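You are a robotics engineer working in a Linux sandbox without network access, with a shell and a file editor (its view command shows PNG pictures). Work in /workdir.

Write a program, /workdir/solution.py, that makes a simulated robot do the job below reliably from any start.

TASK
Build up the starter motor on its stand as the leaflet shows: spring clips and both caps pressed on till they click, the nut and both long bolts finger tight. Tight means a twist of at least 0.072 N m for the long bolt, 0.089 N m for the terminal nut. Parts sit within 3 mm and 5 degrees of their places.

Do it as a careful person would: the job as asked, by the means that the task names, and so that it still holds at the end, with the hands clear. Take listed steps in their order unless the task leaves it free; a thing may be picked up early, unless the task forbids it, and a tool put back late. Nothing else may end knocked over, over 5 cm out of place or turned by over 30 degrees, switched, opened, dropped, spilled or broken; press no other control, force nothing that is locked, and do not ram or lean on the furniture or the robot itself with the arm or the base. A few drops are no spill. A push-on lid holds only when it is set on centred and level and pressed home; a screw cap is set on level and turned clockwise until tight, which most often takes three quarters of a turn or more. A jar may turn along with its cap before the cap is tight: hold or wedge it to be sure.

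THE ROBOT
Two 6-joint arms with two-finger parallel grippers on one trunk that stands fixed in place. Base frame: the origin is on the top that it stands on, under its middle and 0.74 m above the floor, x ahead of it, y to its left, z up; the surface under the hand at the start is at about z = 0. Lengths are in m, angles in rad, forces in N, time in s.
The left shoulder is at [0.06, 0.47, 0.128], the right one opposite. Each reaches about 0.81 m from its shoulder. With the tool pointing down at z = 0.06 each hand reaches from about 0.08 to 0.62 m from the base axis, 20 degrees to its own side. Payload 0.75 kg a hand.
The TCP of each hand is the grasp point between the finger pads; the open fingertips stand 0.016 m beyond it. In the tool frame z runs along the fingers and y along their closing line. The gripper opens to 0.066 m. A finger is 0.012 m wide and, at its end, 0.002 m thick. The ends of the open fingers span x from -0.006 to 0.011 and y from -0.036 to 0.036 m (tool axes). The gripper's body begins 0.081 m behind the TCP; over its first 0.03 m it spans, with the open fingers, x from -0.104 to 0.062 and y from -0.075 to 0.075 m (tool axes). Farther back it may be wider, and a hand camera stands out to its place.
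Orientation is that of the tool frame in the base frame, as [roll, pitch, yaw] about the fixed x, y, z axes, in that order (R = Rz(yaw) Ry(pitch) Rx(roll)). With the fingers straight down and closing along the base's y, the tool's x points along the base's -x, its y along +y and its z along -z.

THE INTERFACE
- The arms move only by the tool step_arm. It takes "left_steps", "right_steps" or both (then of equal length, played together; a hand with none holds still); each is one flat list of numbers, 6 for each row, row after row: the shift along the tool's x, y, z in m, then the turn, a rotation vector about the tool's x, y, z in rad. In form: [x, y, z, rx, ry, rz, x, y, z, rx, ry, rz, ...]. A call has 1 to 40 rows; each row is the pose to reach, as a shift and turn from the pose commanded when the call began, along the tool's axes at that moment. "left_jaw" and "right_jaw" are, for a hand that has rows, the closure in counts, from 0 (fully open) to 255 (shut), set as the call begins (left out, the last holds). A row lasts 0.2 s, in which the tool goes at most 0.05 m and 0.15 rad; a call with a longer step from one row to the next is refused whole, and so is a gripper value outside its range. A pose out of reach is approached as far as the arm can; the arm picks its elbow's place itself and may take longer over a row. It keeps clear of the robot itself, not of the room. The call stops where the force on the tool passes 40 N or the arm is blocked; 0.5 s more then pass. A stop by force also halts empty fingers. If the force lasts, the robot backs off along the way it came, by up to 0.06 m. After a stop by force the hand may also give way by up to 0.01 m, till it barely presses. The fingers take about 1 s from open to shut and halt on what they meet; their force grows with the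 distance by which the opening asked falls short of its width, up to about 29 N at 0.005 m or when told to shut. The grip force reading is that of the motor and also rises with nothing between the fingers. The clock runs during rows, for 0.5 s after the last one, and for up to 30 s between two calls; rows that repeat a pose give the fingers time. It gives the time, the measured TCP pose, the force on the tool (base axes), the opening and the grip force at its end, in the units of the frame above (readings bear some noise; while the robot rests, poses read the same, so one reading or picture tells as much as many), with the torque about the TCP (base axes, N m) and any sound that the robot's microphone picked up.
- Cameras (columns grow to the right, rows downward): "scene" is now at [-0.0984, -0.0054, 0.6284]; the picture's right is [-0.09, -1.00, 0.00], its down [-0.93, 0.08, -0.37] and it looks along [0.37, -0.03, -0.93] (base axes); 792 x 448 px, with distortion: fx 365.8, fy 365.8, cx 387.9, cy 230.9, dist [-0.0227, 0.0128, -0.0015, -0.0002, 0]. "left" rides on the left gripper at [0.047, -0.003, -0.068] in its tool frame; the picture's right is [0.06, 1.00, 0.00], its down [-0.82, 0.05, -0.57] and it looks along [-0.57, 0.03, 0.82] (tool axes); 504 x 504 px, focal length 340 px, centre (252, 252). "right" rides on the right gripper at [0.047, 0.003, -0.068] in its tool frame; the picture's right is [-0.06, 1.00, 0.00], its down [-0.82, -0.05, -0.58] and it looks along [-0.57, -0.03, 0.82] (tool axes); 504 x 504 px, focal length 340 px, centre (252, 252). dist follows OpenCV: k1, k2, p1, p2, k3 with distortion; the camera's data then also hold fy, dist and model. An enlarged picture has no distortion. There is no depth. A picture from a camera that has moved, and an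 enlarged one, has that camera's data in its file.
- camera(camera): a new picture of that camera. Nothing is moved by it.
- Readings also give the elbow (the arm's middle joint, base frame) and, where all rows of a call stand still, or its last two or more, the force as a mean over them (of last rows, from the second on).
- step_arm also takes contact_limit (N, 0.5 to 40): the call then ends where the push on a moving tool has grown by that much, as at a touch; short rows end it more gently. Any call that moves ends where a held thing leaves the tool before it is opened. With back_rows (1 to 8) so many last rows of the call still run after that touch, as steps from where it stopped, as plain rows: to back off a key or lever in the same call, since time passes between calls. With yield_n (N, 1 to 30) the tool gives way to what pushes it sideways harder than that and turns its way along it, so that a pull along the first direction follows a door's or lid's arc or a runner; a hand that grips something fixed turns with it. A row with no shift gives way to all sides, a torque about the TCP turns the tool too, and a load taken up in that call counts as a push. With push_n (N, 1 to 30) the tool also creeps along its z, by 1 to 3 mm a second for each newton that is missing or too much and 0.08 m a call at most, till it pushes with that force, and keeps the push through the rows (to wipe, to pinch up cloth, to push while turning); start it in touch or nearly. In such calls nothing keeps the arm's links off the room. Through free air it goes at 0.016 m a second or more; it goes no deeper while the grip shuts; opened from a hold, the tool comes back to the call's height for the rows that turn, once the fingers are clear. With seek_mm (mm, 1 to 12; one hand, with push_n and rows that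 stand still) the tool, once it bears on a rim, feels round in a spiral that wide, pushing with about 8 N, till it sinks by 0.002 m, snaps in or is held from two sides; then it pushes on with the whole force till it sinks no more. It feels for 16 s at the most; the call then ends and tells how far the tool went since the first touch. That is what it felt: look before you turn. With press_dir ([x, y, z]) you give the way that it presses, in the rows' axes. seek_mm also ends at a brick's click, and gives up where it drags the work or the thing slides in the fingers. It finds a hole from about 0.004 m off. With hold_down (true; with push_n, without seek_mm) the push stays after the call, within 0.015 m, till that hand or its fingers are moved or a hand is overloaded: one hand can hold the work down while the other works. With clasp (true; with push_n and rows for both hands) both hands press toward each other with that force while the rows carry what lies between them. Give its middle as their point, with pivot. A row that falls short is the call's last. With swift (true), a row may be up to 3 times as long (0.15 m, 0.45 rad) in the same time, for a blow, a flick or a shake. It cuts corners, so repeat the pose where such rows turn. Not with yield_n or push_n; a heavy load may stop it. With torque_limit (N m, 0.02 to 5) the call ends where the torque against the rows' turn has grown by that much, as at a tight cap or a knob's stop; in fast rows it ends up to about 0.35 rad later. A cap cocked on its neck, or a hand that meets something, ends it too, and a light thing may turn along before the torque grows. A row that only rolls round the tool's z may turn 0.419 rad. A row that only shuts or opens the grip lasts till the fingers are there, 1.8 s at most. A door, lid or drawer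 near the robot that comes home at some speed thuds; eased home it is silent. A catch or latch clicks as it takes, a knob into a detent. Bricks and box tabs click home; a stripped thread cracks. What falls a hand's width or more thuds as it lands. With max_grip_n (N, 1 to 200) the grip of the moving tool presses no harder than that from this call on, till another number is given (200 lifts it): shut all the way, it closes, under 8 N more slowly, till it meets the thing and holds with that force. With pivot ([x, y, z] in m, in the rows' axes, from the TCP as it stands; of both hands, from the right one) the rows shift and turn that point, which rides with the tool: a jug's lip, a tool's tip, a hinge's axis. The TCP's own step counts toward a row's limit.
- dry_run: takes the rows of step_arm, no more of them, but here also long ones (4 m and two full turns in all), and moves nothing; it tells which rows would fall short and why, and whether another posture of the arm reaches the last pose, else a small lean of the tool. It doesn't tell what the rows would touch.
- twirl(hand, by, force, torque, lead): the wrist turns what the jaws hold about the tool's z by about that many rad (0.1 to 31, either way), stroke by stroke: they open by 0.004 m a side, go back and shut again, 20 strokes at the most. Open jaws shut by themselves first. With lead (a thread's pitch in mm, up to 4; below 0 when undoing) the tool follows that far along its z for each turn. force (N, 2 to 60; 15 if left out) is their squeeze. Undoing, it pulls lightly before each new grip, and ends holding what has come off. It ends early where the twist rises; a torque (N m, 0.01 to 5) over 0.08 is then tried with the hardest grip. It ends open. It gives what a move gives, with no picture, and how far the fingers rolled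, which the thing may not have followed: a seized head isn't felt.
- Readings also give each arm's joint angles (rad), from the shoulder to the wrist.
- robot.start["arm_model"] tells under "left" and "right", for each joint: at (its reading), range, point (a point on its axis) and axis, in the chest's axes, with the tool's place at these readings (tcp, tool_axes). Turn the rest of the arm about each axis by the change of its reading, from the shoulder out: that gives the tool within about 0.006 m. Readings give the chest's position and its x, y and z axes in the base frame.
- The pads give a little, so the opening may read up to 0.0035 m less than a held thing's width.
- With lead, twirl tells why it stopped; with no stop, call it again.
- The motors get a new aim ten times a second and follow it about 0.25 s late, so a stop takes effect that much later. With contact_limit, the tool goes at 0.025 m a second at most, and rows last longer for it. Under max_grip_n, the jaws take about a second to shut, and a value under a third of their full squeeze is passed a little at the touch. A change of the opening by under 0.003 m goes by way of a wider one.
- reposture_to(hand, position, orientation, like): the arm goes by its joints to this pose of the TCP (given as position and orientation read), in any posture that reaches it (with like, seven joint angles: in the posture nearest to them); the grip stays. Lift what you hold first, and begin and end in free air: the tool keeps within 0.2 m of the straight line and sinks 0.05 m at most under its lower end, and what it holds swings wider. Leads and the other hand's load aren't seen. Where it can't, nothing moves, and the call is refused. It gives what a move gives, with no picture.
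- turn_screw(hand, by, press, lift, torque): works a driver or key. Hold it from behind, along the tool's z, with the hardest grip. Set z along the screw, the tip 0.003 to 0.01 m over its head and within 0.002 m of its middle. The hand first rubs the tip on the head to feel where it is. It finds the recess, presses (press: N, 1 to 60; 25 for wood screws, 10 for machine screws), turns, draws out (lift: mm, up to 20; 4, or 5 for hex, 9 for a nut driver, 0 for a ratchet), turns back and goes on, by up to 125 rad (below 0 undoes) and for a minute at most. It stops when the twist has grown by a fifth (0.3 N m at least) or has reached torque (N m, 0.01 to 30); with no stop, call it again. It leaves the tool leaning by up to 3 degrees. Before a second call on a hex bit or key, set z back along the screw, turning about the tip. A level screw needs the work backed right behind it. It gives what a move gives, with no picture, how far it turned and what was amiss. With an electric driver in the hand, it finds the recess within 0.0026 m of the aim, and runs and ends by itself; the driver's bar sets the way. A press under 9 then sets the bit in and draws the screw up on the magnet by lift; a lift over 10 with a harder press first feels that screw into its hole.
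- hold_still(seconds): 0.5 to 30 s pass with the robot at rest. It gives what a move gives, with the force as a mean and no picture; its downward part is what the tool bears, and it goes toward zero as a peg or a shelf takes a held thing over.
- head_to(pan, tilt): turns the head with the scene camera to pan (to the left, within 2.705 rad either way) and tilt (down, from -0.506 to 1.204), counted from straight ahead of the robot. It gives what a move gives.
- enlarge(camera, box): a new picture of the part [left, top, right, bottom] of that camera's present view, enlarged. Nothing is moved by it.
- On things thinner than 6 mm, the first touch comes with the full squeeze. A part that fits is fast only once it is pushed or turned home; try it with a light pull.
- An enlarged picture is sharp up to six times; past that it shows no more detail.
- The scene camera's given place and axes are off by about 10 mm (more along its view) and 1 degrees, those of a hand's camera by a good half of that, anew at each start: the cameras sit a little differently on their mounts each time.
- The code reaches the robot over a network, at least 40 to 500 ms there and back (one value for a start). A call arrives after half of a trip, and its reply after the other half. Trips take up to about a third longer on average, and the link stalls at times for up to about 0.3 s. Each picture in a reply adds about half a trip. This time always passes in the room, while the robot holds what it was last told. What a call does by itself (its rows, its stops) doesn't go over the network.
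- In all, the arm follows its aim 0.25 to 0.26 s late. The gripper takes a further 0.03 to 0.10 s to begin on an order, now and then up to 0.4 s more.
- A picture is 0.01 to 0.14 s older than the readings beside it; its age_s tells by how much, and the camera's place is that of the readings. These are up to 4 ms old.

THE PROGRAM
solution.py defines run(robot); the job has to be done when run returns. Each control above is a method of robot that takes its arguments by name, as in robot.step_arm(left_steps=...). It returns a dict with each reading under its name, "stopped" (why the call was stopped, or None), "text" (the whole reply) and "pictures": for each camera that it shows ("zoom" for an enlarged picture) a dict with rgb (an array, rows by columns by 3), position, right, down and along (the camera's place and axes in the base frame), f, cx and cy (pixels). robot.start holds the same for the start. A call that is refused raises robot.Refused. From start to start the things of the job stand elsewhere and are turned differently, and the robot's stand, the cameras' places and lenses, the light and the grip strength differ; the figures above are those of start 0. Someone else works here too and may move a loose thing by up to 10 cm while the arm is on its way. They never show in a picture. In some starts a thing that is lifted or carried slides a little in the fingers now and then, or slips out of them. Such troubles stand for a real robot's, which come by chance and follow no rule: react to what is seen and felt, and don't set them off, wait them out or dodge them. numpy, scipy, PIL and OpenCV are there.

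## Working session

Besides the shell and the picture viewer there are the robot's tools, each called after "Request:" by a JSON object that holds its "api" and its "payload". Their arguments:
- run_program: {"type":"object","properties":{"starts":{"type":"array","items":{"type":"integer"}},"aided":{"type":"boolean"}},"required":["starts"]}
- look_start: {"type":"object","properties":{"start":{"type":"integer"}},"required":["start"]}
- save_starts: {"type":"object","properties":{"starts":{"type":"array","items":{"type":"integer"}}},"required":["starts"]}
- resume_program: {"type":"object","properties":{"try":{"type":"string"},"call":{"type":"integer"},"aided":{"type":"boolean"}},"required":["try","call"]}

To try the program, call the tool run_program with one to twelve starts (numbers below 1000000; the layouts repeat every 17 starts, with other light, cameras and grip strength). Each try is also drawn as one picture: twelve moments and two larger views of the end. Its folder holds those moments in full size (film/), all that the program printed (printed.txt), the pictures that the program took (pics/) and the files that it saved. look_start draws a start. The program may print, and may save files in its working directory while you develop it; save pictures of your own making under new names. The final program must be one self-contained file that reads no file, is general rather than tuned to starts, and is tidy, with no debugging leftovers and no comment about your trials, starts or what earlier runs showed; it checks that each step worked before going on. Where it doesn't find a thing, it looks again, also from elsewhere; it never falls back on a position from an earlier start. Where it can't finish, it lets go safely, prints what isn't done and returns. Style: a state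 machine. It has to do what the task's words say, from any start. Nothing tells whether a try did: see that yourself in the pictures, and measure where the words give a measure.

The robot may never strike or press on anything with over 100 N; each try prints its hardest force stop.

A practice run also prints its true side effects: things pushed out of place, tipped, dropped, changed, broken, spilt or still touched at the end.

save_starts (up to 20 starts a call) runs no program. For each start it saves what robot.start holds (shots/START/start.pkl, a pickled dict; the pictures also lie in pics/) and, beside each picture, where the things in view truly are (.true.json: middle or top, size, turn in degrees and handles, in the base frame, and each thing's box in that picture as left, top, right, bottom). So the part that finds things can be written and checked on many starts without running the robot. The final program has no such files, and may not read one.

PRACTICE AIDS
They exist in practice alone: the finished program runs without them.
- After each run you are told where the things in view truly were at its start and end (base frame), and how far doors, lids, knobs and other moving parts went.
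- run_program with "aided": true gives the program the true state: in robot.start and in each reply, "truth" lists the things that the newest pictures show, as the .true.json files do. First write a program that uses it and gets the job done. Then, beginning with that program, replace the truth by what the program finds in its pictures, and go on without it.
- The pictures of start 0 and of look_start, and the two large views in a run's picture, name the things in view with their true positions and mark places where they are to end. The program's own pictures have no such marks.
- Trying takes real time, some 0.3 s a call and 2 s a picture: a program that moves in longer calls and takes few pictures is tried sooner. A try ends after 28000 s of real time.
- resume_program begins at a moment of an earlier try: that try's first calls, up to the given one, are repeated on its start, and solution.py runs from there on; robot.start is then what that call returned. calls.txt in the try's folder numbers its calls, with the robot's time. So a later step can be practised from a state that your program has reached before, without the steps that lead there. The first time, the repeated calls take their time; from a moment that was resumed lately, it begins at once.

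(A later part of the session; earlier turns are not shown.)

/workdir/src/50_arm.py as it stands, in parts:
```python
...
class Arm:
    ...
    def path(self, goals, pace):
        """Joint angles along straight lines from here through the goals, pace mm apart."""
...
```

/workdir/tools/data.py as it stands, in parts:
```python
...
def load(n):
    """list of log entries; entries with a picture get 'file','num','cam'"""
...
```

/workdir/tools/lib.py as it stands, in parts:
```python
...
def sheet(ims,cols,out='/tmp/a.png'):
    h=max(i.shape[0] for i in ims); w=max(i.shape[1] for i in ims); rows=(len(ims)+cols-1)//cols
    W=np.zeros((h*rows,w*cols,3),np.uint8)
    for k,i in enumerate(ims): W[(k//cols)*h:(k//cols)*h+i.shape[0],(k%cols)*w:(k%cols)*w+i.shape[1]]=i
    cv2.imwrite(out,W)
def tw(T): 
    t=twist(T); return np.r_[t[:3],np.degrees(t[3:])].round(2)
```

```bash
cd /workdir && cat src/40_vision.py src/50_arm.py
```

```text
# ---------------------------------------------------------------- fitting shapes to pictures

class View:
    """One picture with its camera; T is the camera's pose in whatever frame the caller works in."""

    def __init__(self, picture, T=None):
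        self.rgb = picture["rgb"]
        self.f, self.centre = float(picture["f"]), np.array([picture["cx"], picture["cy"]]) - 0.5
        self.size = np.array(self.rgb.shape[1::-1])
        self.T = T
        if T is None:
            self.T = np.eye(4)
            axes = np.c_[picture["right"], picture["down"], picture["along"]]
            self.T[:3, :3] = Rotation.from_matrix(axes).as_matrix()
            self.T[:3, 3] = 1000 * np.asarray(picture["position"])
        self.tone = cv2.GaussianBlur(np.log(self.rgb.astype(np.float32) + 24), (0, 0), 0.7)
        self.slopes = {}

    def project(self, points):
        c = apply(inv(self.T), points)
        return self.centre + self.f * c[..., :2] / np.maximum(c[..., 2:], 1.0)

    def on_level(self, pixel, z):
        """Where the ray through a pixel meets the level z."""
        ray = self.T[:3, :3] @ np.r_[(np.asarray(pixel) - self.centre) / self.f, 1.0]
        return self.T[:3, 3] + ray * (z - self.T[2, 3]) / ray[2]

    def slope_maps(self, shrink):
        """How much each spot looks like an edge, for each of eight directions, in a shrunk picture."""
        if shrink not in self.slopes:
            size = tuple(int(n) // shrink for n in self.size)
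            small = cv2.resize(self.tone[:size[1] * shrink, :size[0] * shrink], size, interpolation=cv2.INTER_AREA)
            gx, gy = (cv2.Sobel(small, cv2.CV_32F, d, 1 - d, scale=1 / 8) for d in (1, 0))
            maps = []
            for a in np.arange(8) * np.pi / 8:
                across = np.linalg.norm(gx * np.cos(a) + gy * np.sin(a), axis=2)
                along = np.linalg.norm(gy * np.cos(a) - gx * np.sin(a), axis=2)
                strength = np.maximum(across - 1.5 * along, 0)
                maps.append(cv2.GaussianBlur(strength / (strength + 0.04), (0, 0), 0.8))
            self.slopes[shrink] = np.array(maps, np.float32)
        return self.slopes[shrink]


class Trace:
    """The visible edge points of a shape in one view."""

    def __init__(self, view, shape, T, others=()):
        self.view = view
        eye = view.T[:3, 3]
        points, tangents = shape.edges(apply(inv(T), eye))
        world = apply(T, points)
        pixels = view.project(world)
        keep = ((pixels > 3) & (pixels < view.size - 4)).all(1) & ((world - eye) @ view.T[:3, 2] > 15)
        index = np.flatnonzero(keep)
        index = index[~shape.hides(points[index], apply(inv(T), eye))]
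        for other, U, grow in others:
            index = index[~other.hides(apply(inv(U), world[index]), apply(inv(U), eye), grow)]
        step = view.project(apply(T, points[index] + 0.1 * tangents[index])) - pixels[index]
        length = np.linalg.norm(step, axis=1)
        scale = view.f / np.linalg.norm(world[index] - eye, axis=1)
        plain = length > 0.025 * scale
        self.index, self.scale = index[plain], float(np.median(scale)) if len(index) else 1.0
        self.points, self.pixels = points[self.index], pixels[self.index]
        self.normals = (step[plain] / length[plain, None])[:, ::-1] * (1, -1)

    def search(self, reach):
        """Finds the picture's edges that cross each point's normal within reach pixels."""
        steps = np.arange(-int(reach) - 2, int(reach) + 3, dtype=float)
        along = self.normals[:, ::-1] * (1, -1)
        grid = self.pixels[:, None] + steps[:, None] * self.normals[:, None]
        bands = [cv2.remap(self.view.tone, (grid + d * along[:, None]).astype(np.float32), None,
                           cv2.INTER_LINEAR, borderMode=cv2.BORDER_REPLICATE) for d in (-1.5, 0, 1.5)]
        profile = sum(bands) / 3
        across = np.linalg.norm(profile[:, 2:] - profile[:, :-2], axis=2) / 2
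        aslant = np.linalg.norm(bands[2] - bands[0], axis=2)[:, 2:-2] / 3
        left, mid, right = across[:, :-2], across[:, 1:-1], across[:, 2:]
        strength = np.where((mid > left) & (mid >= right), np.maximum(mid - aslant - 0.006, 0), 0)
        offsets = steps[2:-2] + 0.5 * (left - right) / np.minimum(left - 2 * mid + right, -1e-9)
        best = np.argsort(-strength, axis=1)[:, :5]
        strength = np.take_along_axis(strength, best, 1)
        self.offsets = np.where(strength > 0, np.take_along_axis(offsets, best, 1), 0)
        self.weights = strength / (strength + 0.03)

    def pull(self, T, blur):
        """Each point's distance to its likely edge, that match's weight, and how the pose moves it."""
        M = inv(self.view.T) @ T
        c = apply(M, self.points)
        moved = ((self.view.centre + self.view.f * c[:, :2] / c[:, 2:] - self.pixels) * self.normals).sum(1)
        gaps = self.offsets - moved[:, None]
        likely = self.weights * np.exp(-0.5 * (gaps / blur) ** 2)
        total = likely.sum(1)
        push = np.c_[self.normals, -(self.normals * c[:, :2]).sum(1) / c[:, 2]] * self.view.f / c[:, 2:] @ M[:3, :3]
        return ((likely * gaps).sum(1) / (total + 1e-9), total ** 2 / (total + 0.1) / np.maximum(total, 1),
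                np.c_[push, np.cross(self.points, push)], likely.max(1))


class Fit:
    """A pose found in pictures: score is the share of its edges that show, count their number."""

    def __init__(self, T, cov, score, count):
        self.T, self.cov, self.score, self.count = T, cov, score, count


def refine(views, shape, T, prior, cov, others=(), reaches=(6, 3, 2)):
    """Draws the shape's edges onto the pictures' edges, from T on, within what the prior pose allows."""
    firmness = np.linalg.inv(cov)
    for reach in reaches:
        traces = [t for t in (Trace(view, shape, T, others) for view in views) if len(t.index) >= 6]
        if not traces:
            return Fit(prior, cov, 0.0, 0)
        for trace in traces:
            trace.search(reach + 1)
        for blur in np.linspace(reach * 0.6, max(reach * 0.3, 0.8), 5):
            H, g, shown = firmness.copy(), -firmness @ twist(inv(prior) @ T), []
            for trace in traces:
                gap, weight, J, best = trace.pull(T, blur)
                weight = weight / (0.5 * blur) ** 2 / max(2.0, len(gap) / 60)
                H += J.T @ (J * weight[:, None])
                g += J.T @ (weight * gap)
                shown.append(best)
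            step = np.linalg.solve(H, g)
            T = T @ pose(step[:3], step[3:])
    shown = np.concatenate(shown)
    return Fit(T, np.linalg.inv(H), float(shown.mean()), len(shown))


def slide(view, shape, T, radius, others=(), count=3):
    """Slides the shape's picture about within radius pixels; gives the best (score, shift) pairs."""
    trace = Trace(view, shape, T, others)
    if len(trace.index) < 6:
        return []
    shrink = int(np.clip(radius / 14, 1, 4))
    n = int(radius / shrink) + 1
    maps = view.slope_maps(shrink)
    some = np.linspace(0, len(trace.index) - 1, min(len(trace.index), 400)).astype(int)
    way = np.round(np.arctan2(trace.normals[some, 1], trace.normals[some, 0]) * 8 / np.pi).astype(int) % 8
    x, y = np.round((trace.pixels[some] + 0.5) / shrink - 0.5).astype(int).T
    steps = np.arange(-n, n + 1)
    rows, columns = np.clip(y[:, None] + steps, 0, maps.shape[1] - 1), np.clip(x[:, None] + steps, 0, maps.shape[2] - 1)
    score = maps[way[:, None, None], rows[:, :, None], columns[:, None, :]].mean(0)
    peaks = np.argwhere(score >= cv2.dilate(score, np.ones((5, 5), np.uint8)))
    peaks = peaks[np.argsort(-score[tuple(peaks.T)])[:count]]
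    return [(float(score[i, j]), shrink * np.array([steps[j], steps[i]], float)) for i, j in peaks]


def locate(views, shape, prior, cov, others=(), seeds=None, tries=3):
    """Searches round the prior pose (or round each seed) and refines the likeliest places."""
    view, middle = views[0], shape.points.mean(0)
    found = []
    for seed in seeds or [prior]:
        at = view.project(apply(seed, middle))
        J = np.array([(view.project(apply(seed @ pose(d[:3], d[3:]), middle)) - at) * 1e3 for d in np.eye(6) * 1e-3]).T
        blur = J @ cov @ J.T + np.eye(2)
        radius = min(3 * np.sqrt(np.linalg.eigvalsh(blur)[-1]), 160)
        for score, shift in slide(view, shape, seed, radius, others, tries):
            step = cov @ J.T @ np.linalg.solve(blur, shift)
            odd = shift @ np.linalg.solve(blur, shift)
            found.append((score / (1 + odd / 60), seed @ pose(step[:3], step[3:])))
    found.sort(key=lambda pair: -pair[0])
    fits = [refine(views, shape, T, prior, cov, others) for _, T in found[:tries]]
    return max(fits, key=lambda fit: fit.score, default=Fit(prior, cov, 0.0, 0))


# ---------------------------------------------------------------- one arm

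class Trouble(Exception):
    """A step did not go as it should."""


def upright(x, y, z, yaw=0.0, lean=0.0):
    """A tool pose with the fingers down; at yaw 0 its camera looks ahead, and a lean makes it look steeper."""
    return flat(x, y, z, yaw) @ pose(turn=(0, np.pi + lean, 0))


class Arm:
    """Moves one hand to true poses.

    The readings come from the motors, so a Kalman filter learns from pictures how the true hand lies to
    them. The joints are soft and stick, so each is commanded past its aim by what it is known to trail.
    """

    BASE, ZEROS, SAG, MOUNT, PLAY = slice(0, 4), slice(4, 10), slice(10, 13), slice(13, 19), slice(19, 25)
    PLAY_SIZE = 0.0008
    OPEN = 66.0

    def __init__(self, robot, side):
        self.robot, self.side = robot, side
        model, start = robot.start["arm_model"][side], robot.start
        self.joints = [j for j, axis in enumerate(model["axis"]) if np.any(axis)]
        chest = np.eye(4)
        chest[:3, :3], chest[:3, 3] = np.transpose(start["chest axes"]), 1000 * np.array(start["chest position"])
        self.axes = np.array(model["axis"])[self.joints] @ chest[:3, :3].T
        self.axes /= np.linalg.norm(self.axes, axis=1)[:, None]
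        self.pivots = apply(chest, 1000 * np.array(model["point"])[self.joints])
        self.rest, self.limits = np.array(model["at"])[self.joints], np.array(model["range"])[self.joints]
        self.q = self.rest.copy()
        self.rest_pose = self.command = self._read_pose(start)
        self.lens = inv(self.rest_pose) @ View(start["pictures"][side]).T
        self.x = np.zeros(25)
        self.P = np.diag(np.r_[15, 15, 1.5, 0.025, [0.02] * 3, [0.04] * 3, [0.004] * 3,
                               [4.0] * 3, [0.01] * 3, [self.PLAY_SIZE] * 6] ** 2)
        self.heading, self.trim = np.zeros(6), np.zeros(6)
        self.reply, self.width, self.heard = start, 1000 * start[side + "_width"], ""

    def _read_pose(self, reply):
        turn = Rotation.from_euler("xyz", reply[self.side + "_orientation"]).as_rotvec()
        return pose(1000 * np.array(reply[self.side + "_position"]), turn)

    def chain(self, q):
        """The tool pose at these joint angles, each joint's pivot, and how each joint moves the tool."""
        T, pivots, axes = np.eye(4), [], []
        for axis, pivot, turn in zip(self.axes, self.pivots, q - self.rest):
            pivots.append(apply(T, pivot))
            axes.append(T[:3, :3] @ axis)
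            step = pose(turn=axis * turn)
            step[:3, 3] = pivot - step[:3, :3] @ pivot
            T = T @ step
        T, pivots, axes = T @ self.rest_pose, np.array(pivots), np.array(axes)
        return T, pivots, np.c_[np.cross(axes, T[:3, 3] - pivots), axes].T

    def solve(self, T, q):
        """The joint angles near q that give this pose by the plain chain, or None."""
        for _ in range(25):
            now, _, J = self.chain(q)
            error = np.r_[T[:3, 3] - now[:3, 3], rotvec(T @ inv(now))]
            if np.abs(error[:3]).max() < 0.005 and np.abs(error[3:]).max() < 2e-5:
                return q
            step = np.linalg.lstsq(J, error, rcond=None)[0]
            q = q + step * min(1.0, 0.4 / np.abs(step).max())
        return None

    def loads(self, q):
        """How hard the arm's weight bears on shoulder, elbow and wrist, each about 1 at full stretch."""
        T, pivots, J = self.chain(q)
        out = np.cross(J[3:, 1], (0, 0, 1))
        upper, fore, hand = np.diff(np.vstack([pivots[[1, 2, 4]], T[:3, 3]]) @ out)
        return np.array([(1.3 * upper + fore + 0.3 * hand) / 500, (fore + 0.3 * hand) / 300, hand / 200])

    def _slack(self, q, x):
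        slack = x[self.ZEROS] + x[self.PLAY]
        slack[[1, 2, 4]] += x[self.SAG] * self.loads(q)
        return slack

    def _base(self, x):
        return flat(180, 0) @ flat(*x[self.BASE]) @ flat(-180, 0)

    def tool_at(self, q, x=None):
        x = self.x if x is None else x
        return self._base(x) @ self.chain(q + self._slack(q, x))[0]

    def mount(self, x=None):
        error = (self.x if x is None else x)[self.MOUNT]
        return self.lens @ pose(error[:3], error[3:])

    @property
    def tool(self):
        return self.tool_at(self.q)

    def joints_for(self, T, q=None):
        """The readings at which the tool truly stands at T, or None where it cannot."""
        q = self.q if q is None else q
        bent = self.solve(inv(self._base(self.x)) @ T, q + self._slack(q, self.x))
        if bent is None:
            return None
        q = bent - self._slack(bent, self.x)
        return q if ((q > self.limits[:, 0] + 0.03) & (q < self.limits[:, 1] - 0.03)).all() else None

    def _sensitivity(self, predict):
        T = predict(self.x)
        return T, np.array([twist(inv(T) @ predict(self.x + d)) * 1e5 for d in np.eye(25) * 1e-5]).T

    def _camera_at(self, x):
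        return self.tool_at(self.q, x) @ self.mount(x)

    def camera_doubt(self):
        """The camera's pose, and its covariance in the camera's own axes."""
        T, H = self._sensitivity(self._camera_at)
        return T, H @ self.P @ H.T

    def _learn(self, predict, seen, cov):
        before = self.x.copy()
        for _ in range(3):
            T, H = self._sensitivity(predict)
            gain = self.P @ H.T @ np.linalg.inv(H @ self.P @ H.T + cov)
            self.x = before + gain @ (twist(inv(T) @ seen) + H @ (self.x - before))
        self.P = self.P - gain @ H @ self.P
        self.P = (self.P + self.P.T) / 2

    def learn_camera(self, seen, cov):
        self._learn(self._camera_at, seen, cov + spread(0.08, 0.08, 0.08, 0.03, 0.03, 0.03))

    def learn_mount(self, seen, cov):
        self._learn(self.mount, seen, cov + spread(0.1, 0.1, 0.1, 0.05, 0.05, 0.05))

    def _note(self, reading):
        q = self.solve(reading, self.q)
        keep = np.ones(25)
        keep[self.PLAY] = np.exp(-np.abs(q - self.q).max() / 0.3)
        self.x = self.x * keep
        self.P = self.P * np.outer(keep, keep) + np.diag((1 - keep ** 2) * self.PLAY_SIZE ** 2)
        self.q = q

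    def take(self, reply):
        """Takes in the readings of a reply."""
        self.reply, self.width = reply, 1000 * reply[self.side + "_width"]
        reading = self._read_pose(reply)
        if np.abs(np.array(reply[self.side + "_joint angles"])[self.joints] - self.q).max() > 0.5:
            self.q = np.array(reply[self.side + "_joint angles"])[self.joints]
            self.x[self.PLAY] = 0
        self._note(reading)
        if "commanded pose is now the measured" in reply["text"]:
            self.command, self.heading = reading, np.zeros(6)
        return reply

    def picture(self, box=None):
        """A view from the hand's camera, of the whole field or enlarged."""
        if box is None:
            picture = self.robot.camera(camera=self.side)["pictures"][self.side]
        else:
            picture = self.robot.enlarge(camera=self.side, box=box)["pictures"]["zoom"]
        view = View(picture)
        self._note(view.T @ inv(self.lens))
        view.T = self._camera_at(self.x)
        return view

    def lag(self, q, heading):
        """How far each joint's command has to lead it, moving the given way (0: amid its dead band)."""
        load = self.loads(q)[0]
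        droop = np.array([0, 6 - 24 * load, 0, 0, 0, 0])
        friction = np.array([1.7, 6 + 13.5 * abs(load), 5.5, 2.6, 3.8, 2.5])
        return (droop + friction * heading) / 1000 + self.trim

    def send(self, commands, jaw=None, **options):
        """Plays a list of commanded poses, one a row, with further rows where a step is too long."""
        rows, last = [], self.command
        for T in commands:
            step = twist(inv(last) @ T)
            n = int(max(np.linalg.norm(step[:3]) / 46, np.linalg.norm(step[3:]) / 0.135)) + 1
            rows += [last @ pose(step[:3] * i / n, step[3:] * i / n) for i in range(1, n + 1)]
            last = T
        if jaw is not None:
            options[self.side + "_jaw"] = int(round(np.clip(255 * (1 - jaw / self.OPEN), 0, 255)))
        while rows:
            steps = np.array([twist(inv(self.command) @ T) for T in rows[:40]])
            wide = np.flatnonzero(np.linalg.norm(steps[:, 3:], axis=1) > 1.5)
            n = wide[0] if len(wide) else len(steps)
            options[self.side + "_steps"] = (steps[:n] * (0.001, 0.001, 0.001, 1, 1, 1)).ravel().tolist()
            reply = self.robot.step_arm(**options)
            self.command, rows = rows[n - 1], rows[n:]
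            self.take(reply)
            if reply["stopped"]:
                break
        return self.reply

    def path(self, goals, pace):
        """Joint angles along straight lines from here through the goals, pace mm apart."""
        q, last, path = self.q, self.tool, []
        for goal in goals:
            shift, turn = goal[:3, 3] - last[:3, 3], rotvec(goal @ inv(last))
            n = int(max(np.linalg.norm(shift) / pace, np.linalg.norm(turn) / min(0.12, pace / 150))) + 1
            for i in range(1, n + 1):
                T = pose(last[:3, 3] + shift * i / n, turn * i / n)
                T[:3, :3] = T[:3, :3] @ last[:3, :3]
                q = self.joints_for(T, q)
                if q is None:
                    raise Trouble(f"the {self.side} hand cannot reach a pose")
                path.append(q)
            last = goal
        return path

    def move(self, *goals, pace=35.0, rest=1, learn=True, jaw=None, **options):
        """Goes through the true poses in straight lines."""
        start, last, commands = self.q, self.q, []
        for q in self.path(goals, pace):
            moving = np.abs(q - last) > 0.0007
            self.heading = np.where(moving, np.sign(q - last), self.heading)
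            last = np.where(moving, q, last)
            commands.append(self.chain(q + self.lag(q, self.heading))[0])
        reply = self.send(commands + commands[-1:] * rest, jaw, **options)
        if learn and not reply["stopped"]:
            trailing = np.clip(q - self.q, -0.012, 0.012)
            self.trim += 0.5 * trailing * (np.abs(q - start) > 0.0007)
        return reply

    def miss(self, goal, point=(0, 0, 0)):
        """How far a point of the tool is from where it would be with the tool at goal."""
        return apply(goal, point) - apply(self.tool, point)
```

```bash
cd /workdir && cat tools/ba.py tools/models.py tools/lib.py tools/rec.py tools/fake.py tools/data.py; cat /tmp/pp.py; cat exp1.py
```

```text
from lib import *
class Dev(Shape):
    def __init__(s,spacing=1.5,counts=None):
        super().__init__(spacing); s.replay=list(counts) if counts else None; s.counts=[]
    def _count(s,l,least):
        n=s.replay.pop(0) if s.replay is not None else super()._count(l,least); s.counts.append(n); return n
    def hull(s,c):
        if s.replay is None: super().hull(c)
class Par(dict):
    """p('name',initial,sigma) declares and reads a dimension"""
    def __init__(s): s.sig={}
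    def __call__(s,n,v=None,sig=1.5):
        if n not in s: s[n]=float(v)
        if v is not None and n not in s.sig: s.sig[n]=sig; s.__dict__.setdefault('ini',{})[n]=float(v)
        return s[n]
class Body:
    def __init__(s,build,T,cov,spacing=1.5): s.build=build; s.T=T; s.T0=T.copy(); s.cov=cov; s.spacing=spacing
    def make(s,P,counts=None):
        d=Dev(s.spacing,counts); s.build(d,P); return d
class Cam:
    def __init__(s,views,T,cov): s.views=views; s.T=T; s.T0=T.copy(); s.cov=cov; s.others=[]; s.sees=None
def ba(P,bodies,cams,reaches=(5,3,2,2),free=True,verbose=True):
    for reach in reaches:
        shapes=[b.make(P) for b in bodies]
        names=[n for n in P.sig if P.sig[n]>0] if free else []
        tr=[]
        for ci,c in enumerate(cams):
            for v in c.views:
                v.T=c.T
                oth=[(sh,c.T@U,g) for sh,U,g in c.others]
                for bi,b in enumerate(bodies):
                    if c.sees is not None and bi not in c.sees: continue
                    t=Trace(v,shapes[bi],b.T,oth+[(shapes[j],bodies[j].T,0.3) for j in range(len(bodies)) if j!=bi and (c.sees is None or j in c.sees)])
                    if len(t.index)>=6: t.search(reach+1); tr.append((ci,bi,t))
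        for blur in np.linspace(reach*0.6,max(reach*0.3,0.8),3):
            cur=[b.make(P,s.counts) for b,s in zip(bodies,shapes)]
            pert={}
            for n in names:
                P[n]+=0.01
                for bi,b in enumerate(bodies):
                    d=b.make(P,shapes[bi].counts)
                    if not(np.array_equal(d.points,cur[bi].points) and d.walls==cur[bi].walls): pert[n,bi]=d
                P[n]-=0.01
            N=len(names)+6*len(cams)+6*len(bodies); H=np.zeros((N,N)); g=np.zeros(N)
            for i,n in enumerate(names): H[i,i]=1/P.sig[n]**2; g[i]=(P.ini[n]-P[n])/P.sig[n]**2
            for k,o in enumerate(cams+bodies):
                a=len(names)+6*k; F=np.linalg.inv(o.cov); H[a:a+6,a:a+6]=F; g[a:a+6]=-F@twist(inv(o.T0)@o.T)
            stat={}
            for ci,bi,t in tr:
                b=bodies[bi]; t.view.T=cams[ci].T; eye=apply(inv(b.T),t.view.T[:3,3])
                t.points=cur[bi].edges(eye)[0][t.index]
                gap,w,J,best=t.pull(b.T,blur); w=w/(0.5*blur)**2/max(2,len(gap)/60)
                JJ=np.zeros((len(gap),N))
                for i,n in enumerate(names):
                    if (n,bi) in pert: JJ[:,i]=((pert[n,bi].edges(eye)[0][t.index]-t.points)*J[:,:3]).sum(1)/0.01
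                a=len(names)+6*ci; JJ[:,a:a+6]=-J@carry_over(inv(b.T)@t.view.T)
                a=len(names)+6*(len(cams)+bi); JJ[:,a:a+6]=J
                H+=JJ.T@(JJ*w[:,None]); g+=JJ.T@(w*gap)
                nm=shapes[bi].names
                for i,x in zip(t.index,best): stat.setdefault((bi,nm[i] if i<len(nm) else 'walls'),[]).append(x)
                stat.setdefault(('cam',ci),[]).extend(best)
            x=np.linalg.solve(H,g)
            for i,n in enumerate(names): P[n]+=x[i]
            for k,o in enumerate(cams+bodies):
                d=x[len(names)+6*k:][:6]; o.T=o.T@pose(d[:3],d[3:])
    for c in cams:
        for v in c.views: v.T=c.T
    sd=np.sqrt(np.diag(np.linalg.inv(H)))
    if verbose:
        print(' '.join(f'{n}={P[n]:.2f}'+(f'(~{sd[i]:.1f})' if sd[i]>0.15 else '') for i,n in enumerate(names)))
        print('scores',' '.join(f'{k[0]}:{k[1]}={np.mean(v):.2f}' for k,v in stat.items()))
def lathe_map(items,rmax,z0,z1,at=(0,0),step=0.1,out='/tmp/a.png',sc=1,arc=None):
    """edge evidence for circles of radius r at height z; items: (view,T of body)"""
    rs=np.arange(0.5,rmax,step); zs=np.arange(z1,z0,-step); acc=np.zeros((len(zs),len(rs)))
    R,Z=np.meshgrid(rs,zs)
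    for v,T in items:
        gx,gy=(cv2.Sobel(v.tone,cv2.CV_32F,d,1-d,scale=1/8) for d in (1,0))
        for a in np.arange(48)*2*np.pi/48:
            Pt=np.stack([at[0]+R*np.cos(a),at[1]+R*np.sin(a),Z],-1)
            p=v.project(apply(T,Pt)); q=v.project(apply(T,Pt+0.1*np.array([-np.sin(a),np.cos(a),0])))-p
            q/=np.linalg.norm(q,axis=2,keepdims=True); p=p.astype(np.float32)
            X,Y=(cv2.remap(g,p,None,cv2.INTER_LINEAR) for g in (gx,gy))
            ac=np.linalg.norm(X*q[...,1:]-Y*q[...,:1],axis=2); al=np.linalg.norm(X*q[...,:1]+Y*q[...,1:],axis=2)
            s=np.maximum(ac-3*al,0); acc+=s/(s+0.05)
    acc/=48*len(items)
    pk=np.argwhere((acc>=cv2.dilate(acc,np.ones((11,7),np.uint8))))
    pk=pk[np.argsort(-acc[tuple(pk.T)])][:24]
    print(' '.join(f'(r{rs[j]:.1f} z{zs[i]:.1f} {acc[i,j]:.2f})' for i,j in pk))
    im=cv2.applyColorMap((255*(acc/acc.max())).astype(np.uint8),cv2.COLORMAP_INFERNO); im=cv2.resize(im,None,fx=sc,fy=sc)
    for z in range(int(np.ceil(z0/5)*5),int(z1),5): y=min(im.shape[0]-1,int((z1-z)/step*sc)); cv2.putText(im,str(z),(0,y+4),0,0.35,(255,255,255)); im[y,::8]=255
    for r in range(5,int(rmax),5): x=int((r-0.5)/step*sc); cv2.putText(im,str(r),(x-5,10),0,0.35,(255,255,255)); im[::8,x]=255
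    return im
import numpy as np
def stand(s,p):
    s.name='plate'; s.box(p('px0',-70),p('px1',70),p('py0',-115),p('py1',75),0,p('pz',2.5),edges='')
    c=[(p('px0'),p('py0')),(p('px1'),p('py0')),(p('px1'),p('py1')),(p('px0'),p('py1'))]
    for a,b in zip(c,c[1:]+c[:1]): s.line(a+(p('pz'),),b+(p('pz'),)); s.line(a+(p('pzb',0.2),),b+(p('pzb'),))
    s.name='washer'
    for x in (p('bx0',-58),p('bx1',58)):
        for y in (p('by0',-103),p('by1',63)):
            s.ring(p('wr',6),p('wz',4),(x,y)); s.tube(4,3,7,at=(x,y),outline=False)
    s.name='rim'; s.ring(p('ro',37.2),p('rz',78.2)); s.ring(p('ri2',33.2),p('rz')); s.ring(p('ri',32.1),p('rz2',77.2))
    s.name='ledge'; s.ring(p('lr',28.1),p('lz',74.3)); s.name='cone'; s.ring(p('lr2',27.8),p('cz',67.2)); s.ring(p('cr',20.8),p('cz2',58.9))
    s.tube(p('ro'),p('lz'),p('rz'),p('ri')); s.tube(p('ro'),50,p('lz'),p('lr'))
    s.tube(28,40,50,outline=False)
    for x in (-p('hx',43.6),p('hx')):
        s.name='boss'; s.tube(p('hr',7),62,p('hz',78)-0.5,at=(x,0)); s.ring(p('hr2',6),p('hz'),(x,0))
        s.name='hole'; s.ring(p('hi',3),p('hiz',75.5),(x,0)) if 0 else None
    s.name='foot'
    F=[(p('f1x',-36.4),p('f1y',36.6)),(p('f2x',-44.7),p('f2y',-36.5)),(p('f3x',35.8),p('f3y',36.5))]
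    for f in F: s.ring(p('fr',9),p('fz',48),f); s.tube(p('fr'),40,p('fz'),at=f,outline=False)
    s.prism([(-43,42),(-52,-40),(0,-32),(40,0),(42,42)],40,46,edges='')
    so=(p('sx',0,0),p('sy',-70.8))
    s.name='sol'; s.tube(p('sr',20.4),120,p('sz',137)-1,at=so); s.tube(p('sr2',20),80,120,at=so); s.tube(22,50,75,at=so,outline=False); s.ring(p('srt',19.5),p('sz'),so)
    s.name='stud'; a=(p('sx'),p('s1y',-62.4)); s.tube(p('s1r',3.8),143,p('s1z',158)-1,at=a); s.ring(p('s1t',3),p('s1z'),a)
    s.name='stud2';a=(p('sx'),p('s2y',-83.5)); s.tube(p('s2r',3.8),138,p('s2z',146.7)-1,at=a); s.ring(p('s2t',3),p('s2z'),a)
    s.tube(7,138,141,at=(p('sx'),p('s1y')),outline=False)
def fingers_rough(w=66):
    from lib import Shape
    s=Shape()
    for g in (1,-1):
        s.hull([(x,g*y,z) for x,y,z in [(-8,w/2-3,19),(12,w/2-3,19),(-8,w/2+6,19),(12,w/2+6,19),(-22,w/2-3,-70),(28,w/2-3,-70),(-22,w/2+28,-70),(28,w/2+28,-70)]])
    return s
"""offline access to the sources"""
import glob,sys
sys.path.insert(0,'/workdir/tools')
from data import *
for _f in sorted(glob.glob('/workdir/src/[0-8]*.py')):
    exec(compile(open(_f).read(),_f,'exec'))
def overlay(view,items,sc=1,crop=None,label=None):
    im=cv2.resize(view.rgb[:,:,::-1],None,fx=sc,fy=sc,interpolation=cv2.INTER_CUBIC).copy()
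    cols=[(0,255,255),(255,0,255),(255,255,0),(0,255,0),(0,128,255)]
    allp=[]
    for k,it in enumerate(items):
        sh,T=it[:2]; t=Trace(view,sh,T,it[2] if len(it)>2 else ())
        for p in t.pixels:
            q=(p+0.5)*sc-0.5; x,y=int(round(q[0])),int(round(q[1])); im[y:y+1+(sc>1.9),x:x+1+(sc>1.9)]=cols[k%5]
        allp.append(t.pixels)
    if crop is not None:
        c=(np.vstack(allp[:1]).mean(0)*sc).astype(int) if len(allp[0]) else np.array(im.shape[1::-1])//2
        x=int(np.clip(c[0]-crop//2,0,max(0,im.shape[1]-crop))); y=int(np.clip(c[1]-crop//2,0,max(0,im.shape[0]-crop))); im=im[y:y+crop,x:x+crop].copy()
    if label: cv2.putText(im,str(label),(3,14),0,0.45,(255,255,255),1)
    return im
def sheet(ims,cols,out='/tmp/a.png'):
    h=max(i.shape[0] for i in ims); w=max(i.shape[1] for i in ims); rows=(len(ims)+cols-1)//cols
    W=np.zeros((h*rows,w*cols,3),np.uint8)
    for k,i in enumerate(ims): W[(k//cols)*h:(k//cols)*h+i.shape[0],(k%cols)*w:(k%cols)*w+i.shape[1]]=i
    cv2.imwrite(out,W)
def tw(T): 
    t=twist(T); return np.r_[t[:3],np.degrees(t[3:])].round(2)


# ---------------------------------------------------------------- development only
import pickle, time, traceback
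np.set_printoptions(precision=2,suppress=True,linewidth=200)
LOG=[]; NOTE=open('note.txt','w')
def note(*a):
    print(LOG[-1]['n'] if LOG else 0,*a,file=NOTE); NOTE.flush()
def tw(T):
    t=twist(T); return np.r_[t[:3],np.degrees(t[3:])].round(2)
class Rec:
    def __init__(s,robot): s.r=robot; s.start=robot.start; s.n=0; s.tag=''; s.Refused=robot.Refused; s.keep('start',{},robot.start)
    def keep(s,name,k,r):
        e={a:b for a,b in r.items() if a!='pictures'}
        e['pictures']={c:{a:b for a,b in p.items() if a!='rgb'} for c,p in r.get('pictures',{}).items()}
        LOG.append(dict(n=s.n,call=name,args=dict(k),reply=e,tag=s.tag,wall=time.time()))
    def __getattr__(s,name):
        def f(**k):
            s.n+=1
            r=getattr(s.r,name)(**k); s.keep(name,k,r)
            if r.get('stopped'): note('STOPPED',name,r['stopped'])
            return r
        return f
def run(robot):
    try: main(Rec(robot))
    except Exception: note(traceback.format_exc()); print(traceback.format_exc()[-600:])
    finally: pickle.dump(LOG,open('log.pkl','wb'))
"""kinematic stand-in for dry-running experiments offline (reach errors, typos)"""
import sys,pickle,json,numpy as np,os
sys.path.insert(0,'/workdir'); os.makedirs('/tmp/fake',exist_ok=True); os.chdir('/tmp/fake')
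import solution as S
from scipy.spatial.transform import Rotation
class F:
    Refused=RuntimeError
    def __init__(s):
        s.start=pickle.load(open('/workdir/shots/0/start.pkl','rb')); s.start['truth']=json.load(open('/workdir/shots/0/pics/000_scene.true.json'))['things']
        s.A={h:S.Arm(s,h) for h in('left','right')}; s.r=dict(s.start); s.cmd={h:a.command for h,a in s.A.items()}
    def step_arm(s,**k):
        for h,a in s.A.items():
            if h+'_steps' in k:
                st=np.reshape(k[h+'_steps'],(-1,6)); d=np.diff(np.vstack([np.zeros(6),st]),axis=0)
                assert len(st)<=40 and np.linalg.norm(d[:,:3],axis=1).max()<=.05 and np.linalg.norm(d[:,3:],axis=1).max()<=.15,'row too long'
                for r in st:
                    T=s.cmd[h]@S.pose(r[:3]*1e3,r[3:]); q=a.solve(T,a.q); a.q=a.q if q is None else q
                s.cmd[h]=T; a.q=a.q-a.lag(a.q,np.zeros(6))*0.5; T=a.chain(a.q)[0]
                s.r[h+'_position']=T[:3,3]/1e3; s.r[h+'_orientation']=Rotation.from_matrix(T[:3,:3]).as_euler('xyz'); s.r[h+'_joint angles']=np.insert(a.q,2,0)
        return dict(s.r,pictures={})
    def camera(s,camera,name=None):
        p=dict(s.start['pictures'][camera])
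        if camera!='scene':
            a=s.A[camera]; T=a.chain(a.q)[0]@a.lens; p.update(position=T[:3,3]/1e3,right=T[:3,0],down=T[:3,1],along=T[:3,2]); p['rgb']=p['rgb']*0
        return dict(stopped=None,text='',pictures={name or camera:p})
    def enlarge(s,camera,box): return s.camera(camera,'zoom')
    def __getattr__(s,n): return lambda **k: dict(s.r,pictures={})
S.run(F()); print([l for l in open('note.txt') if 'reach' in l or 'Error' in l or 'Trouble' in l], len(S.LOG))
import pickle,glob,json,os,numpy as np,cv2
np.set_printoptions(precision=4,suppress=True,linewidth=200)
def rundir(n): return glob.glob(f'/workdir/runs/{int(n):03d}_*')[0]
def load(n):
    """list of log entries; entries with a picture get 'file','num','cam'"""
    d=n if isinstance(n,str) else rundir(n)
    L=pickle.load(open(d+'/log.pkl','rb'))
    fs=sorted([f for f in glob.glob(d+'/pics/*.png') if not os.path.basename(f).startswith('000')],key=lambda f:int(os.path.basename(f).split('_')[0]))
    E=[e for e in L if e['call'] in('camera','enlarge')]
    if len(E)!=len(fs): print('mismatch',len(E),len(fs))
    for e,f in zip(E[::-1],fs[::-1]):
        e['file']=f; e['num']=int(os.path.basename(f).split('_')[0]); e['cam']=e['args']['camera']
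    return L
def pic(e):
    p=dict(list(e['reply']['pictures'].values())[0]); p['rgb']=cv2.imread(e['file'])[:,:,::-1].copy(); return p
_P= {'px0': -70.39, 'px1': 70.12, 'py0': -115.45, 'py1': 75.34, 'pz': 0.92, 'pzb': 0.93, 'bx0': -57.43, 'bx1': 57.13, 'by0': -102.43, 'by1': 62.26, 'wr': 6.23, 'wz': 2.99, 'ro': 37.12, 'rz': 78.29, 'ri2': 33.07, 'ri': 32.07, 'rz2': 77.18, 'lr': 28.0, 'lz': 74.26, 'lr2': 28.05, 'cz': 66.34, 'cr': 20.73, 'cz2': 59.07, 'hx': 43.43, 'hr': 7.33, 'hz': 78.49, 'hr2': 5.67, 'f1x': -36.64, 'f1y': 36.11, 'f2x': -44.6, 'f2y': -36.44, 'f3x': 35.74, 'f3y': 36.19, 'fr': 9.34, 'fz': 47.56, 'sx': 0.0, 'sy': -71.3, 'sr': 19.72, 'sz': 137.0, 'sr2': 20.92, 'srt': 19.75, 's1y': -62.27, 's1r': 3.73, 's1z': 158.73, 's1t': 3.02, 's2y': -83.38, 's2r': 3.86, 's2z': 147.65, 's2t': 2.99}
def PP(n,*a): return _P[n]
def main(robot):
    truth={}
    for t in robot.start['truth']: truth.setdefault(t['name'],[]).append(np.array(t['centre'])*1e3)
    sh=Shape(3); stand(sh,PP); FR=fingers_rough(); S=flat(186.7,4.8)
    A={h:Arm(robot,h) for h in('left','right')}
    def aim(P,dist,yaw,lean):
        T=upright(0,0,0,yaw,lean); T[:3,3]=np.array(P)-T[:3,:3]@np.array([-0.57,0,0.82])*dist-T[:3,:3]@np.array([47,0,-68]); return T
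    def shot(a,P=None,size=0):
        v=a.picture(); LOG[-1]['T']=v.T; LOG[-1]['tool']=a.tool; LOG[-1]['w']=a.width; LOG[-1]['q']=a.q
        if P is not None:
            c=v.project(np.array(P,float)); r=max(42,size*v.f/np.linalg.norm(P-v.T[:3,3])); c=np.clip(c,r,504-r)
            z=a.picture([int(c[0]-r),int(c[1]-r),int(c[0]+r),int(c[1]+r)]); LOG[-1]['T']=z.T
        return v
    def see(a):
        v=shot(a); T,C=a.camera_doubt(); M=carry_over(inv(S)@T); C=M@(C+spread(.5,.5,.5,.2,.2,.2))@M.T
        seeds=[T@pose(turn=(0,0,x))@inv(T)@S for x in (0,-.04,.04)] if C[5,5]>0.0003 else None
        f=locate([v],sh,S,C,[(FR,a.tool,2)],seeds,tries=4); f=refine([v],sh,f.T,f.T,M@spread(20,20,20,5,5,5)@M.T,[(FR,a.tool,2)],(4,2,2))
        seen=S@inv(f.T)@T; N=carry_over(inv(T)@f.T); a.learn_camera(seen,N@f.cov@N.T)
        LOG[-1]['seen']=seen
        note(a.side,round(f.score,2),f.count,'innov',tw(inv(T)@seen),'sd',np.sqrt(np.diag(N@f.cov@N.T))*[1,1,1,57,57,57])
    for h,sg in(('right',1),('left',-1)):
        a=A[h]; robot.tag='cal'
        a.move(upright(200,-150*sg,290))
        for yaw,lean,dist in [(0,0.1,280),(sg*1.5,0.1,250),(sg*1.3,-0.3,290),(-sg*1.2,0.5,260),(sg*2.6,0.1,250),(0,0.3,240)]:
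            try: a.move(aim((185,-15,70),dist,yaw,lean),rest=3); see(a)
            except Trouble: note('no reach',yaw,lean)
        note('x',a.x*np.r_[1,1,1,[1e3]*10,1,1,1,[1e3]*9],'sd',np.sqrt(np.diag(a.P))*np.r_[1,1,1,[1e3]*10,1,1,1,[1e3]*9])
        robot.tag='servo'; rng=np.random.default_rng(1)
        for k in range(5):
            G=upright(187+rng.uniform(-30,30),rng.uniform(-30,30),rng.uniform(205,225),rng.uniform(-.5,.5))
            a.move(flat(0,0,20)@G,G,rest=2); out=[a.miss(G).round(1)]
            for i in range(3): a.move(G,rest=2); out.append(a.miss(G).round(1))
            note('settle',*out,'rot',tw(inv(G)@a.tool)[3:]); out=[]
            for i in range(1,6): H=flat(0,0,-4*i)@G; a.move(H,rest=1,pace=3); out.append(a.miss(H).round(1))
            note('descend',*out,'trim',a.trim*1e3)
        robot.tag='fingers'
        a.move(aim((300,-sg*130,0),330,0,0.2) if h=='left' else upright(120,-200,200))
        for w in (66,45,25,10,0,66):
            a.send([a.command]*2,jaw=w); a.send([a.command]*4); shot(a); a.picture([152,130,352,330]); note('width',w,a.width)
        if h=='right':
            things=[('brush',truth['copper brush'][3],14,125),('clip',truth['spring clip'][0],18,135),('nut',(44,-217,8),16,130),('cap',(20,-265,4),20,130),('red',(85,-335,8),16,135)]
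        else:
            things=[(k,truth[k][0],s,d) for k,s,d in [('thrust collar',16,135),('eared end cover',62,190),('strapped brush holder',66,170),('field housing',55,200),('drive pinion',34,160),('round centre plate',42,150)]]
        for name,P,size,dist in things:
            robot.tag=name
            base=sg*1.3 if name in('clip','thrust collar') else 0
            for yaw,lean in ([(0,0),(0.7,0.4),(-0.6,-0.3)] if base else [(0,-0.25),(-sg*1.0,0.0),(sg*1.2,0.45),(sg*1.3,-0.2)]):
                T=aim(P,dist,base+yaw*(sg if base else 1),lean); up=lambda T: flat(0,0,max(0,(135 if h=='left' else 80)-T[2,3]))@T
                try: a.move(up(a.tool),up(T),T,rest=3)
                except Trouble: note('no reach',name,yaw); continue
                shot(a,np.array(P,float),size)
        a.move(flat(0,0,250-a.tool[2,3])@a.tool)
        if h=='right':
            for name,P,size,dist in [('armature',(260,-253,130),70,220),('bolt',(260,-330,105),40,180)]:
                robot.tag=name
                for yaw,lean in [(0,-0.45),(0,0.1),(0.7,-0.3),(-0.8,-0.2)]:
                    T=aim(P,dist+(40 if lean>0 else 0),yaw,lean)
                    try: a.move(flat(0,0,max(0,260-T[2,3]))@T,T,rest=3)
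                    except Trouble: note('no reach',name,yaw); continue
                    shot(a,np.array(P,float),size)
            a.move(flat(0,0,280-a.tool[2,3])@a.tool,upright(200,-350,280))
    robot.tag='other'; l,r=A['left'],A['right']
    l.move(upright(190,130,275,-1.57,-0.75),rest=3)
    for yaw,w in ((0,66),(1.57,66),(1.57,12),(0.8,12)):
        r.move(upright(190,-40,250,yaw),jaw=w,rest=6); shot(l,r.tool[:3,3]+(0,0,25),70); LOG[-1]['other']=r.tool; LOG[-1]['w']=r.width
    pickle.dump({h:(a.x,a.P) for h,a in A.items()},open('cal.pkl','wb'))
```

View /workdir/start0/pics/000_scene.png

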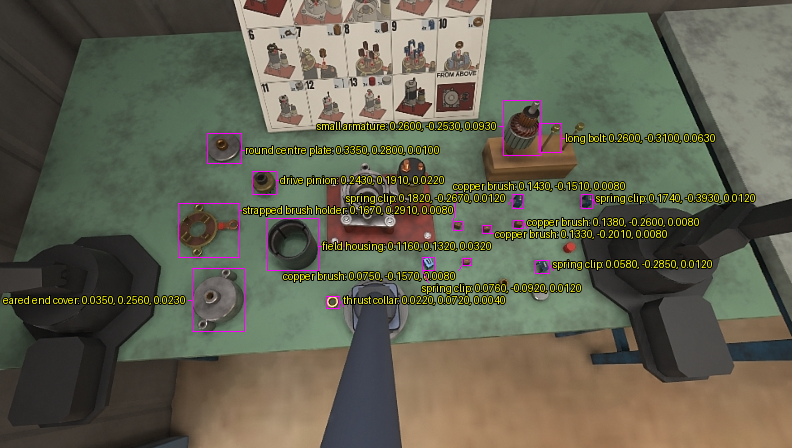

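```bash
cd /workdir && cat > t9.py <<'E'
import sys; sys.path.insert(0,'tools')
from lib import *
L=load(8)
for e in L:
    if 'file' in e and e['tag'] not in('cal','fingers'): print(e['num'],e['tag'],e['call'],e['cam'],tw(e['T'])[:3] if 'T' in e else '')
Z=[e for e in L if e['call']=='enlarge' and e['tag'] in('brush','clip','nut','cap','red')]
sheet([cv2.resize(cv2.imread(e['file']),(336,336),interpolation=cv2.INTER_AREA) for e in Z],5)
E
python t9.py
```

```text
102 brush camera right [  37.82 -199.69   90.76]
103 brush enlarge right [  37.82 -199.69   90.76]
105 brush camera right [  96.85 -139.62  112.69]
106 brush enlarge right [  96.85 -139.62  112.69]
110 brush camera right [ 132.46 -222.29  166.22]
111 brush enlarge right [ 132.36 -222.29  166.22]
113 brush camera right [ 106.96 -291.48   98.01]
114 brush enlarge right [ 106.96 -291.48   98.01]
117 clip camera right [  53.81 -169.23  125.85]
118 clip enlarge right [  53.81 -169.23  125.85]
120 clip camera right [  88.78 -117.56  158.61]
121 clip enlarge right [  88.78 -117.45  158.61]
124 clip camera right [  -6.25 -161.45  109.51]
125 clip enlarge right [  -6.25 -161.45  109.51]
127 nut camera right [ -55.88 -217.13  104.36]
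128 nut enlarge right [ -55.88 -217.23  104.36]
131 nut camera right [   3.92 -154.16  123.19]
132 nut enlarge right [   3.92 -154.16  123.19]
135 nut camera right [  35.53 -238.59  142.8 ]
136 nut enlarge right [  35.53 -238.59  142.7 ]
139 nut camera right [  19.59 -312.67  104.2 ]
140 nut enlarge right [  19.59 -312.67  104.2 ]
142 cap camera right [ -77.02 -268.43   92.67]
143 cap enlarge right [ -77.02 -268.43   92.57]
146 cap camera right [ -19.01 -203.11  112.18]
147 cap enlarge right [ -19.01 -203.11  112.18]
150 cap camera right [  12.6  -284.44  133.95]
151 cap enlarge right [  12.6  -284.44  133.95]
154 cap camera right [  -5.39 -359.72  100.14]
155 cap enlarge right [  -5.29 -359.72  100.14]
157 red camera right [ -19.5  -358.86  136.87]
158 red enlarge right [ -19.5  -358.86  136.87]
160 red camera right [ -21.79 -268.1   154.9 ]
161 red enlarge right [ -21.79 -268.1   154.81]
165 red camera right [  63.64 -306.99  178.51]
166 red enlarge right [  63.64 -306.99  178.41]
169 red camera right [  99.91 -374.91  139.58]
170 red enlarge right [  99.91 -375.01  139.58]
175 armature camera right [ -14.24 -225.5   261.73]
176 armature enlarge right [ -14.24 -225.5   261.73]
178 armature camera right [  40.97 -168.1   378.96]
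179 armature enlarge right [  41.07 -168.    378.96]
181 armature camera right [ 111.34 -266.18  285.87]
182 armature enlarge right [ 111.34 -266.18  285.87]
186 armature camera right [-21.99 -79.96 298.42]
187 armature enlarge right [-21.99 -79.96 298.42]
189 bolt camera right [  68.6  -265.91  214.95]
190 bolt enlarge right [  68.6  -266.01  214.95]
193 bolt camera right [ 113.68 -225.21  314.05]
194 bolt enlarge right [ 113.68 -225.21  314.05]
196 bolt camera right [ 167.73 -304.58  232.1 ]
197 bolt enlarge right [ 167.73 -304.58  232.1 ]
200 bolt camera right [  66.18 -150.91  241.71]
201 bolt enlarge right [  66.08 -150.91  241.71]
293 thrust collar camera left [  3.96 147.88 119.57]
294 thrust collar enlarge left [  3.96 147.98 119.47]
296 thrust collar camera left [ 29.79 108.18 218.44]
297 thrust collar enlarge left [ 29.79 108.07 218.43]
300 thrust collar camera left [-71.21 138.64 164.65]
301 thrust collar enlarge left [-71.11 138.63 164.65]
303 eared end cover camera left [-136.34  250.34  212.78]
304 eared end cover enlarge left [-136.34  250.35  212.68]
306 eared end cover camera left [-37.55 172.85 244.84]
307 eared end cover enlarge left [-37.55 172.95 244.84]
```

View /tmp/a.png

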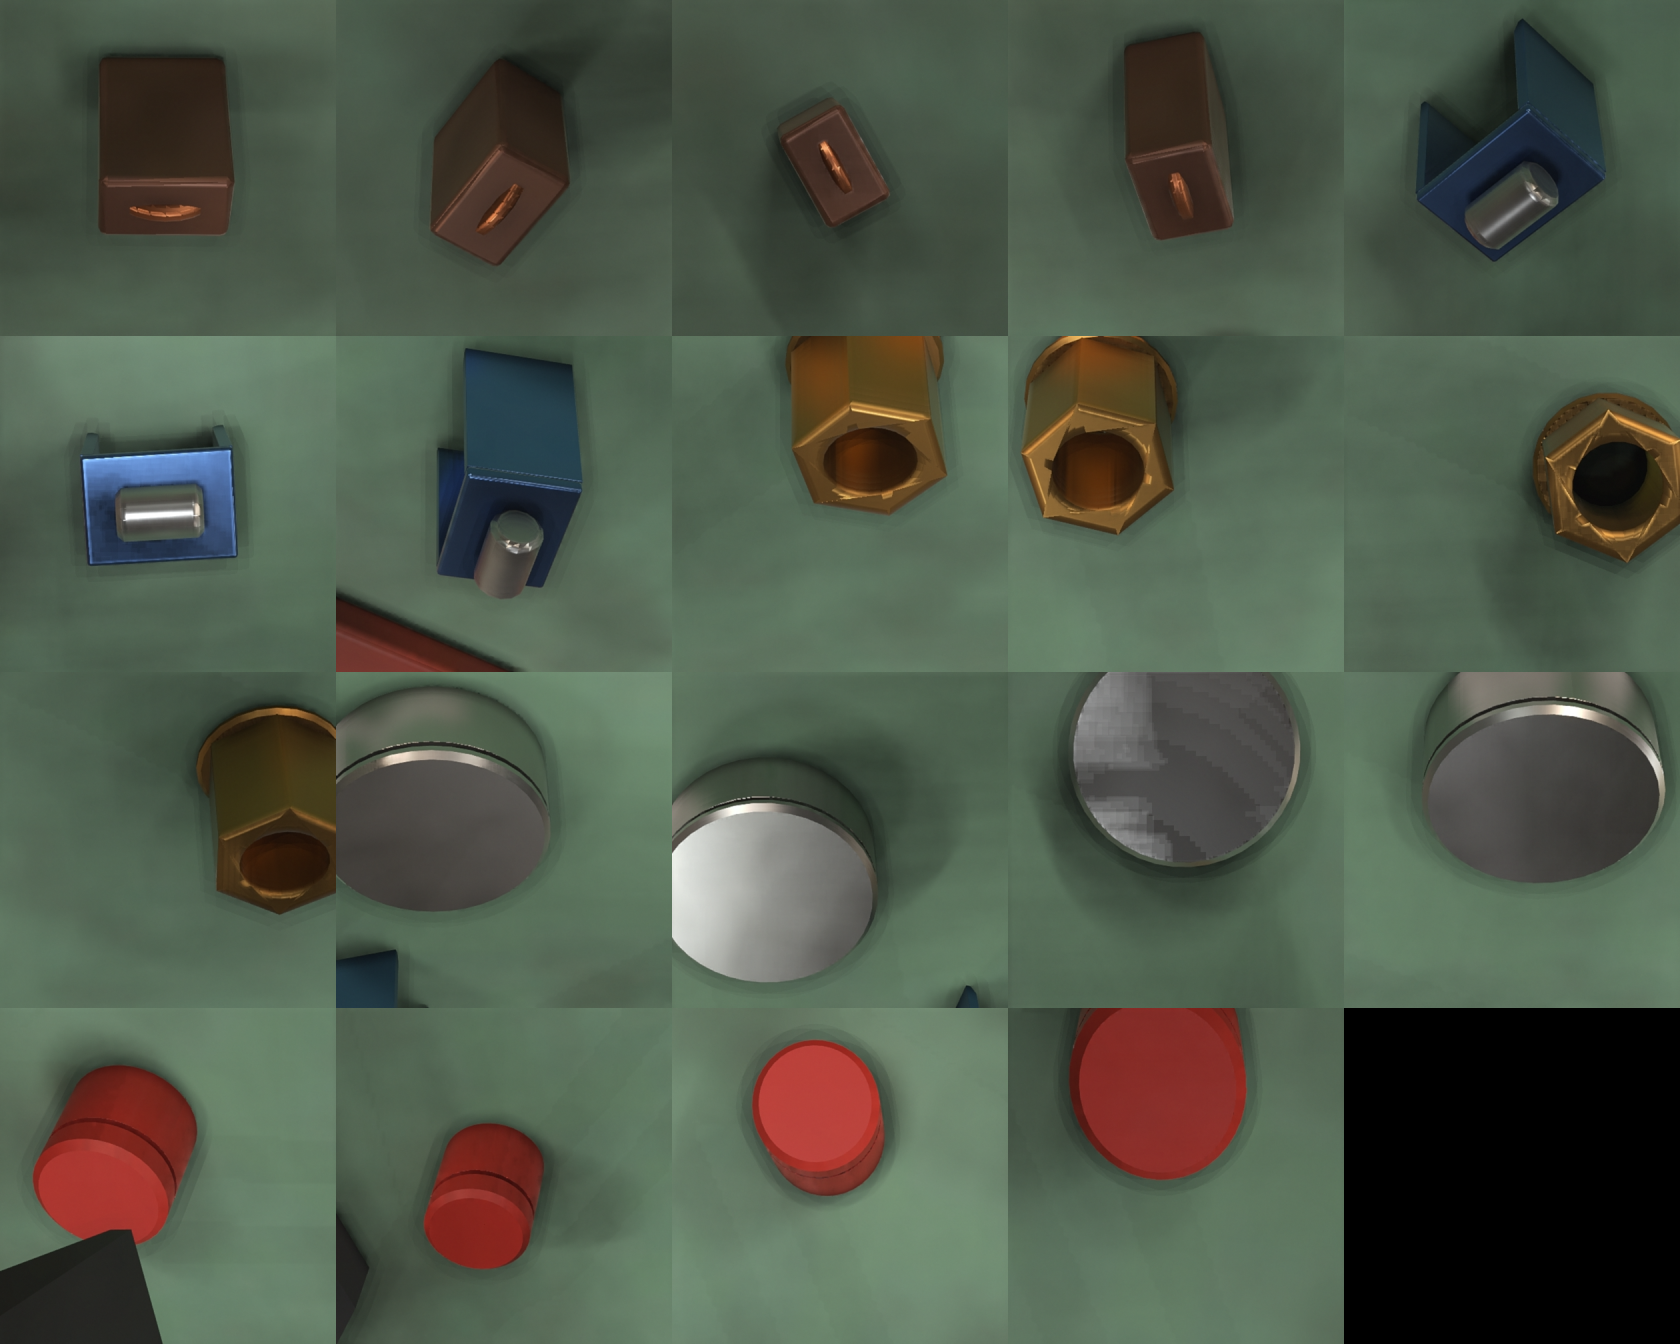

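```bash
cd /workdir && cat > t9.py <<'E'
import sys; sys.path.insert(0,'tools')
from lib import *
L=load(8)
Z=[e for e in L if e['call']=='enlarge' and e['num'] in(176,179,182,190,194,197,294,297,304,307)]+[e for e in L if e.get('num') in (181,196)]
sheet([cv2.resize(cv2.imread(e['file'])[::-1,::-1],(420,420),interpolation=cv2.INTER_AREA) for e in Z],4)
E
python t9.py
```

```text
(no output)
```

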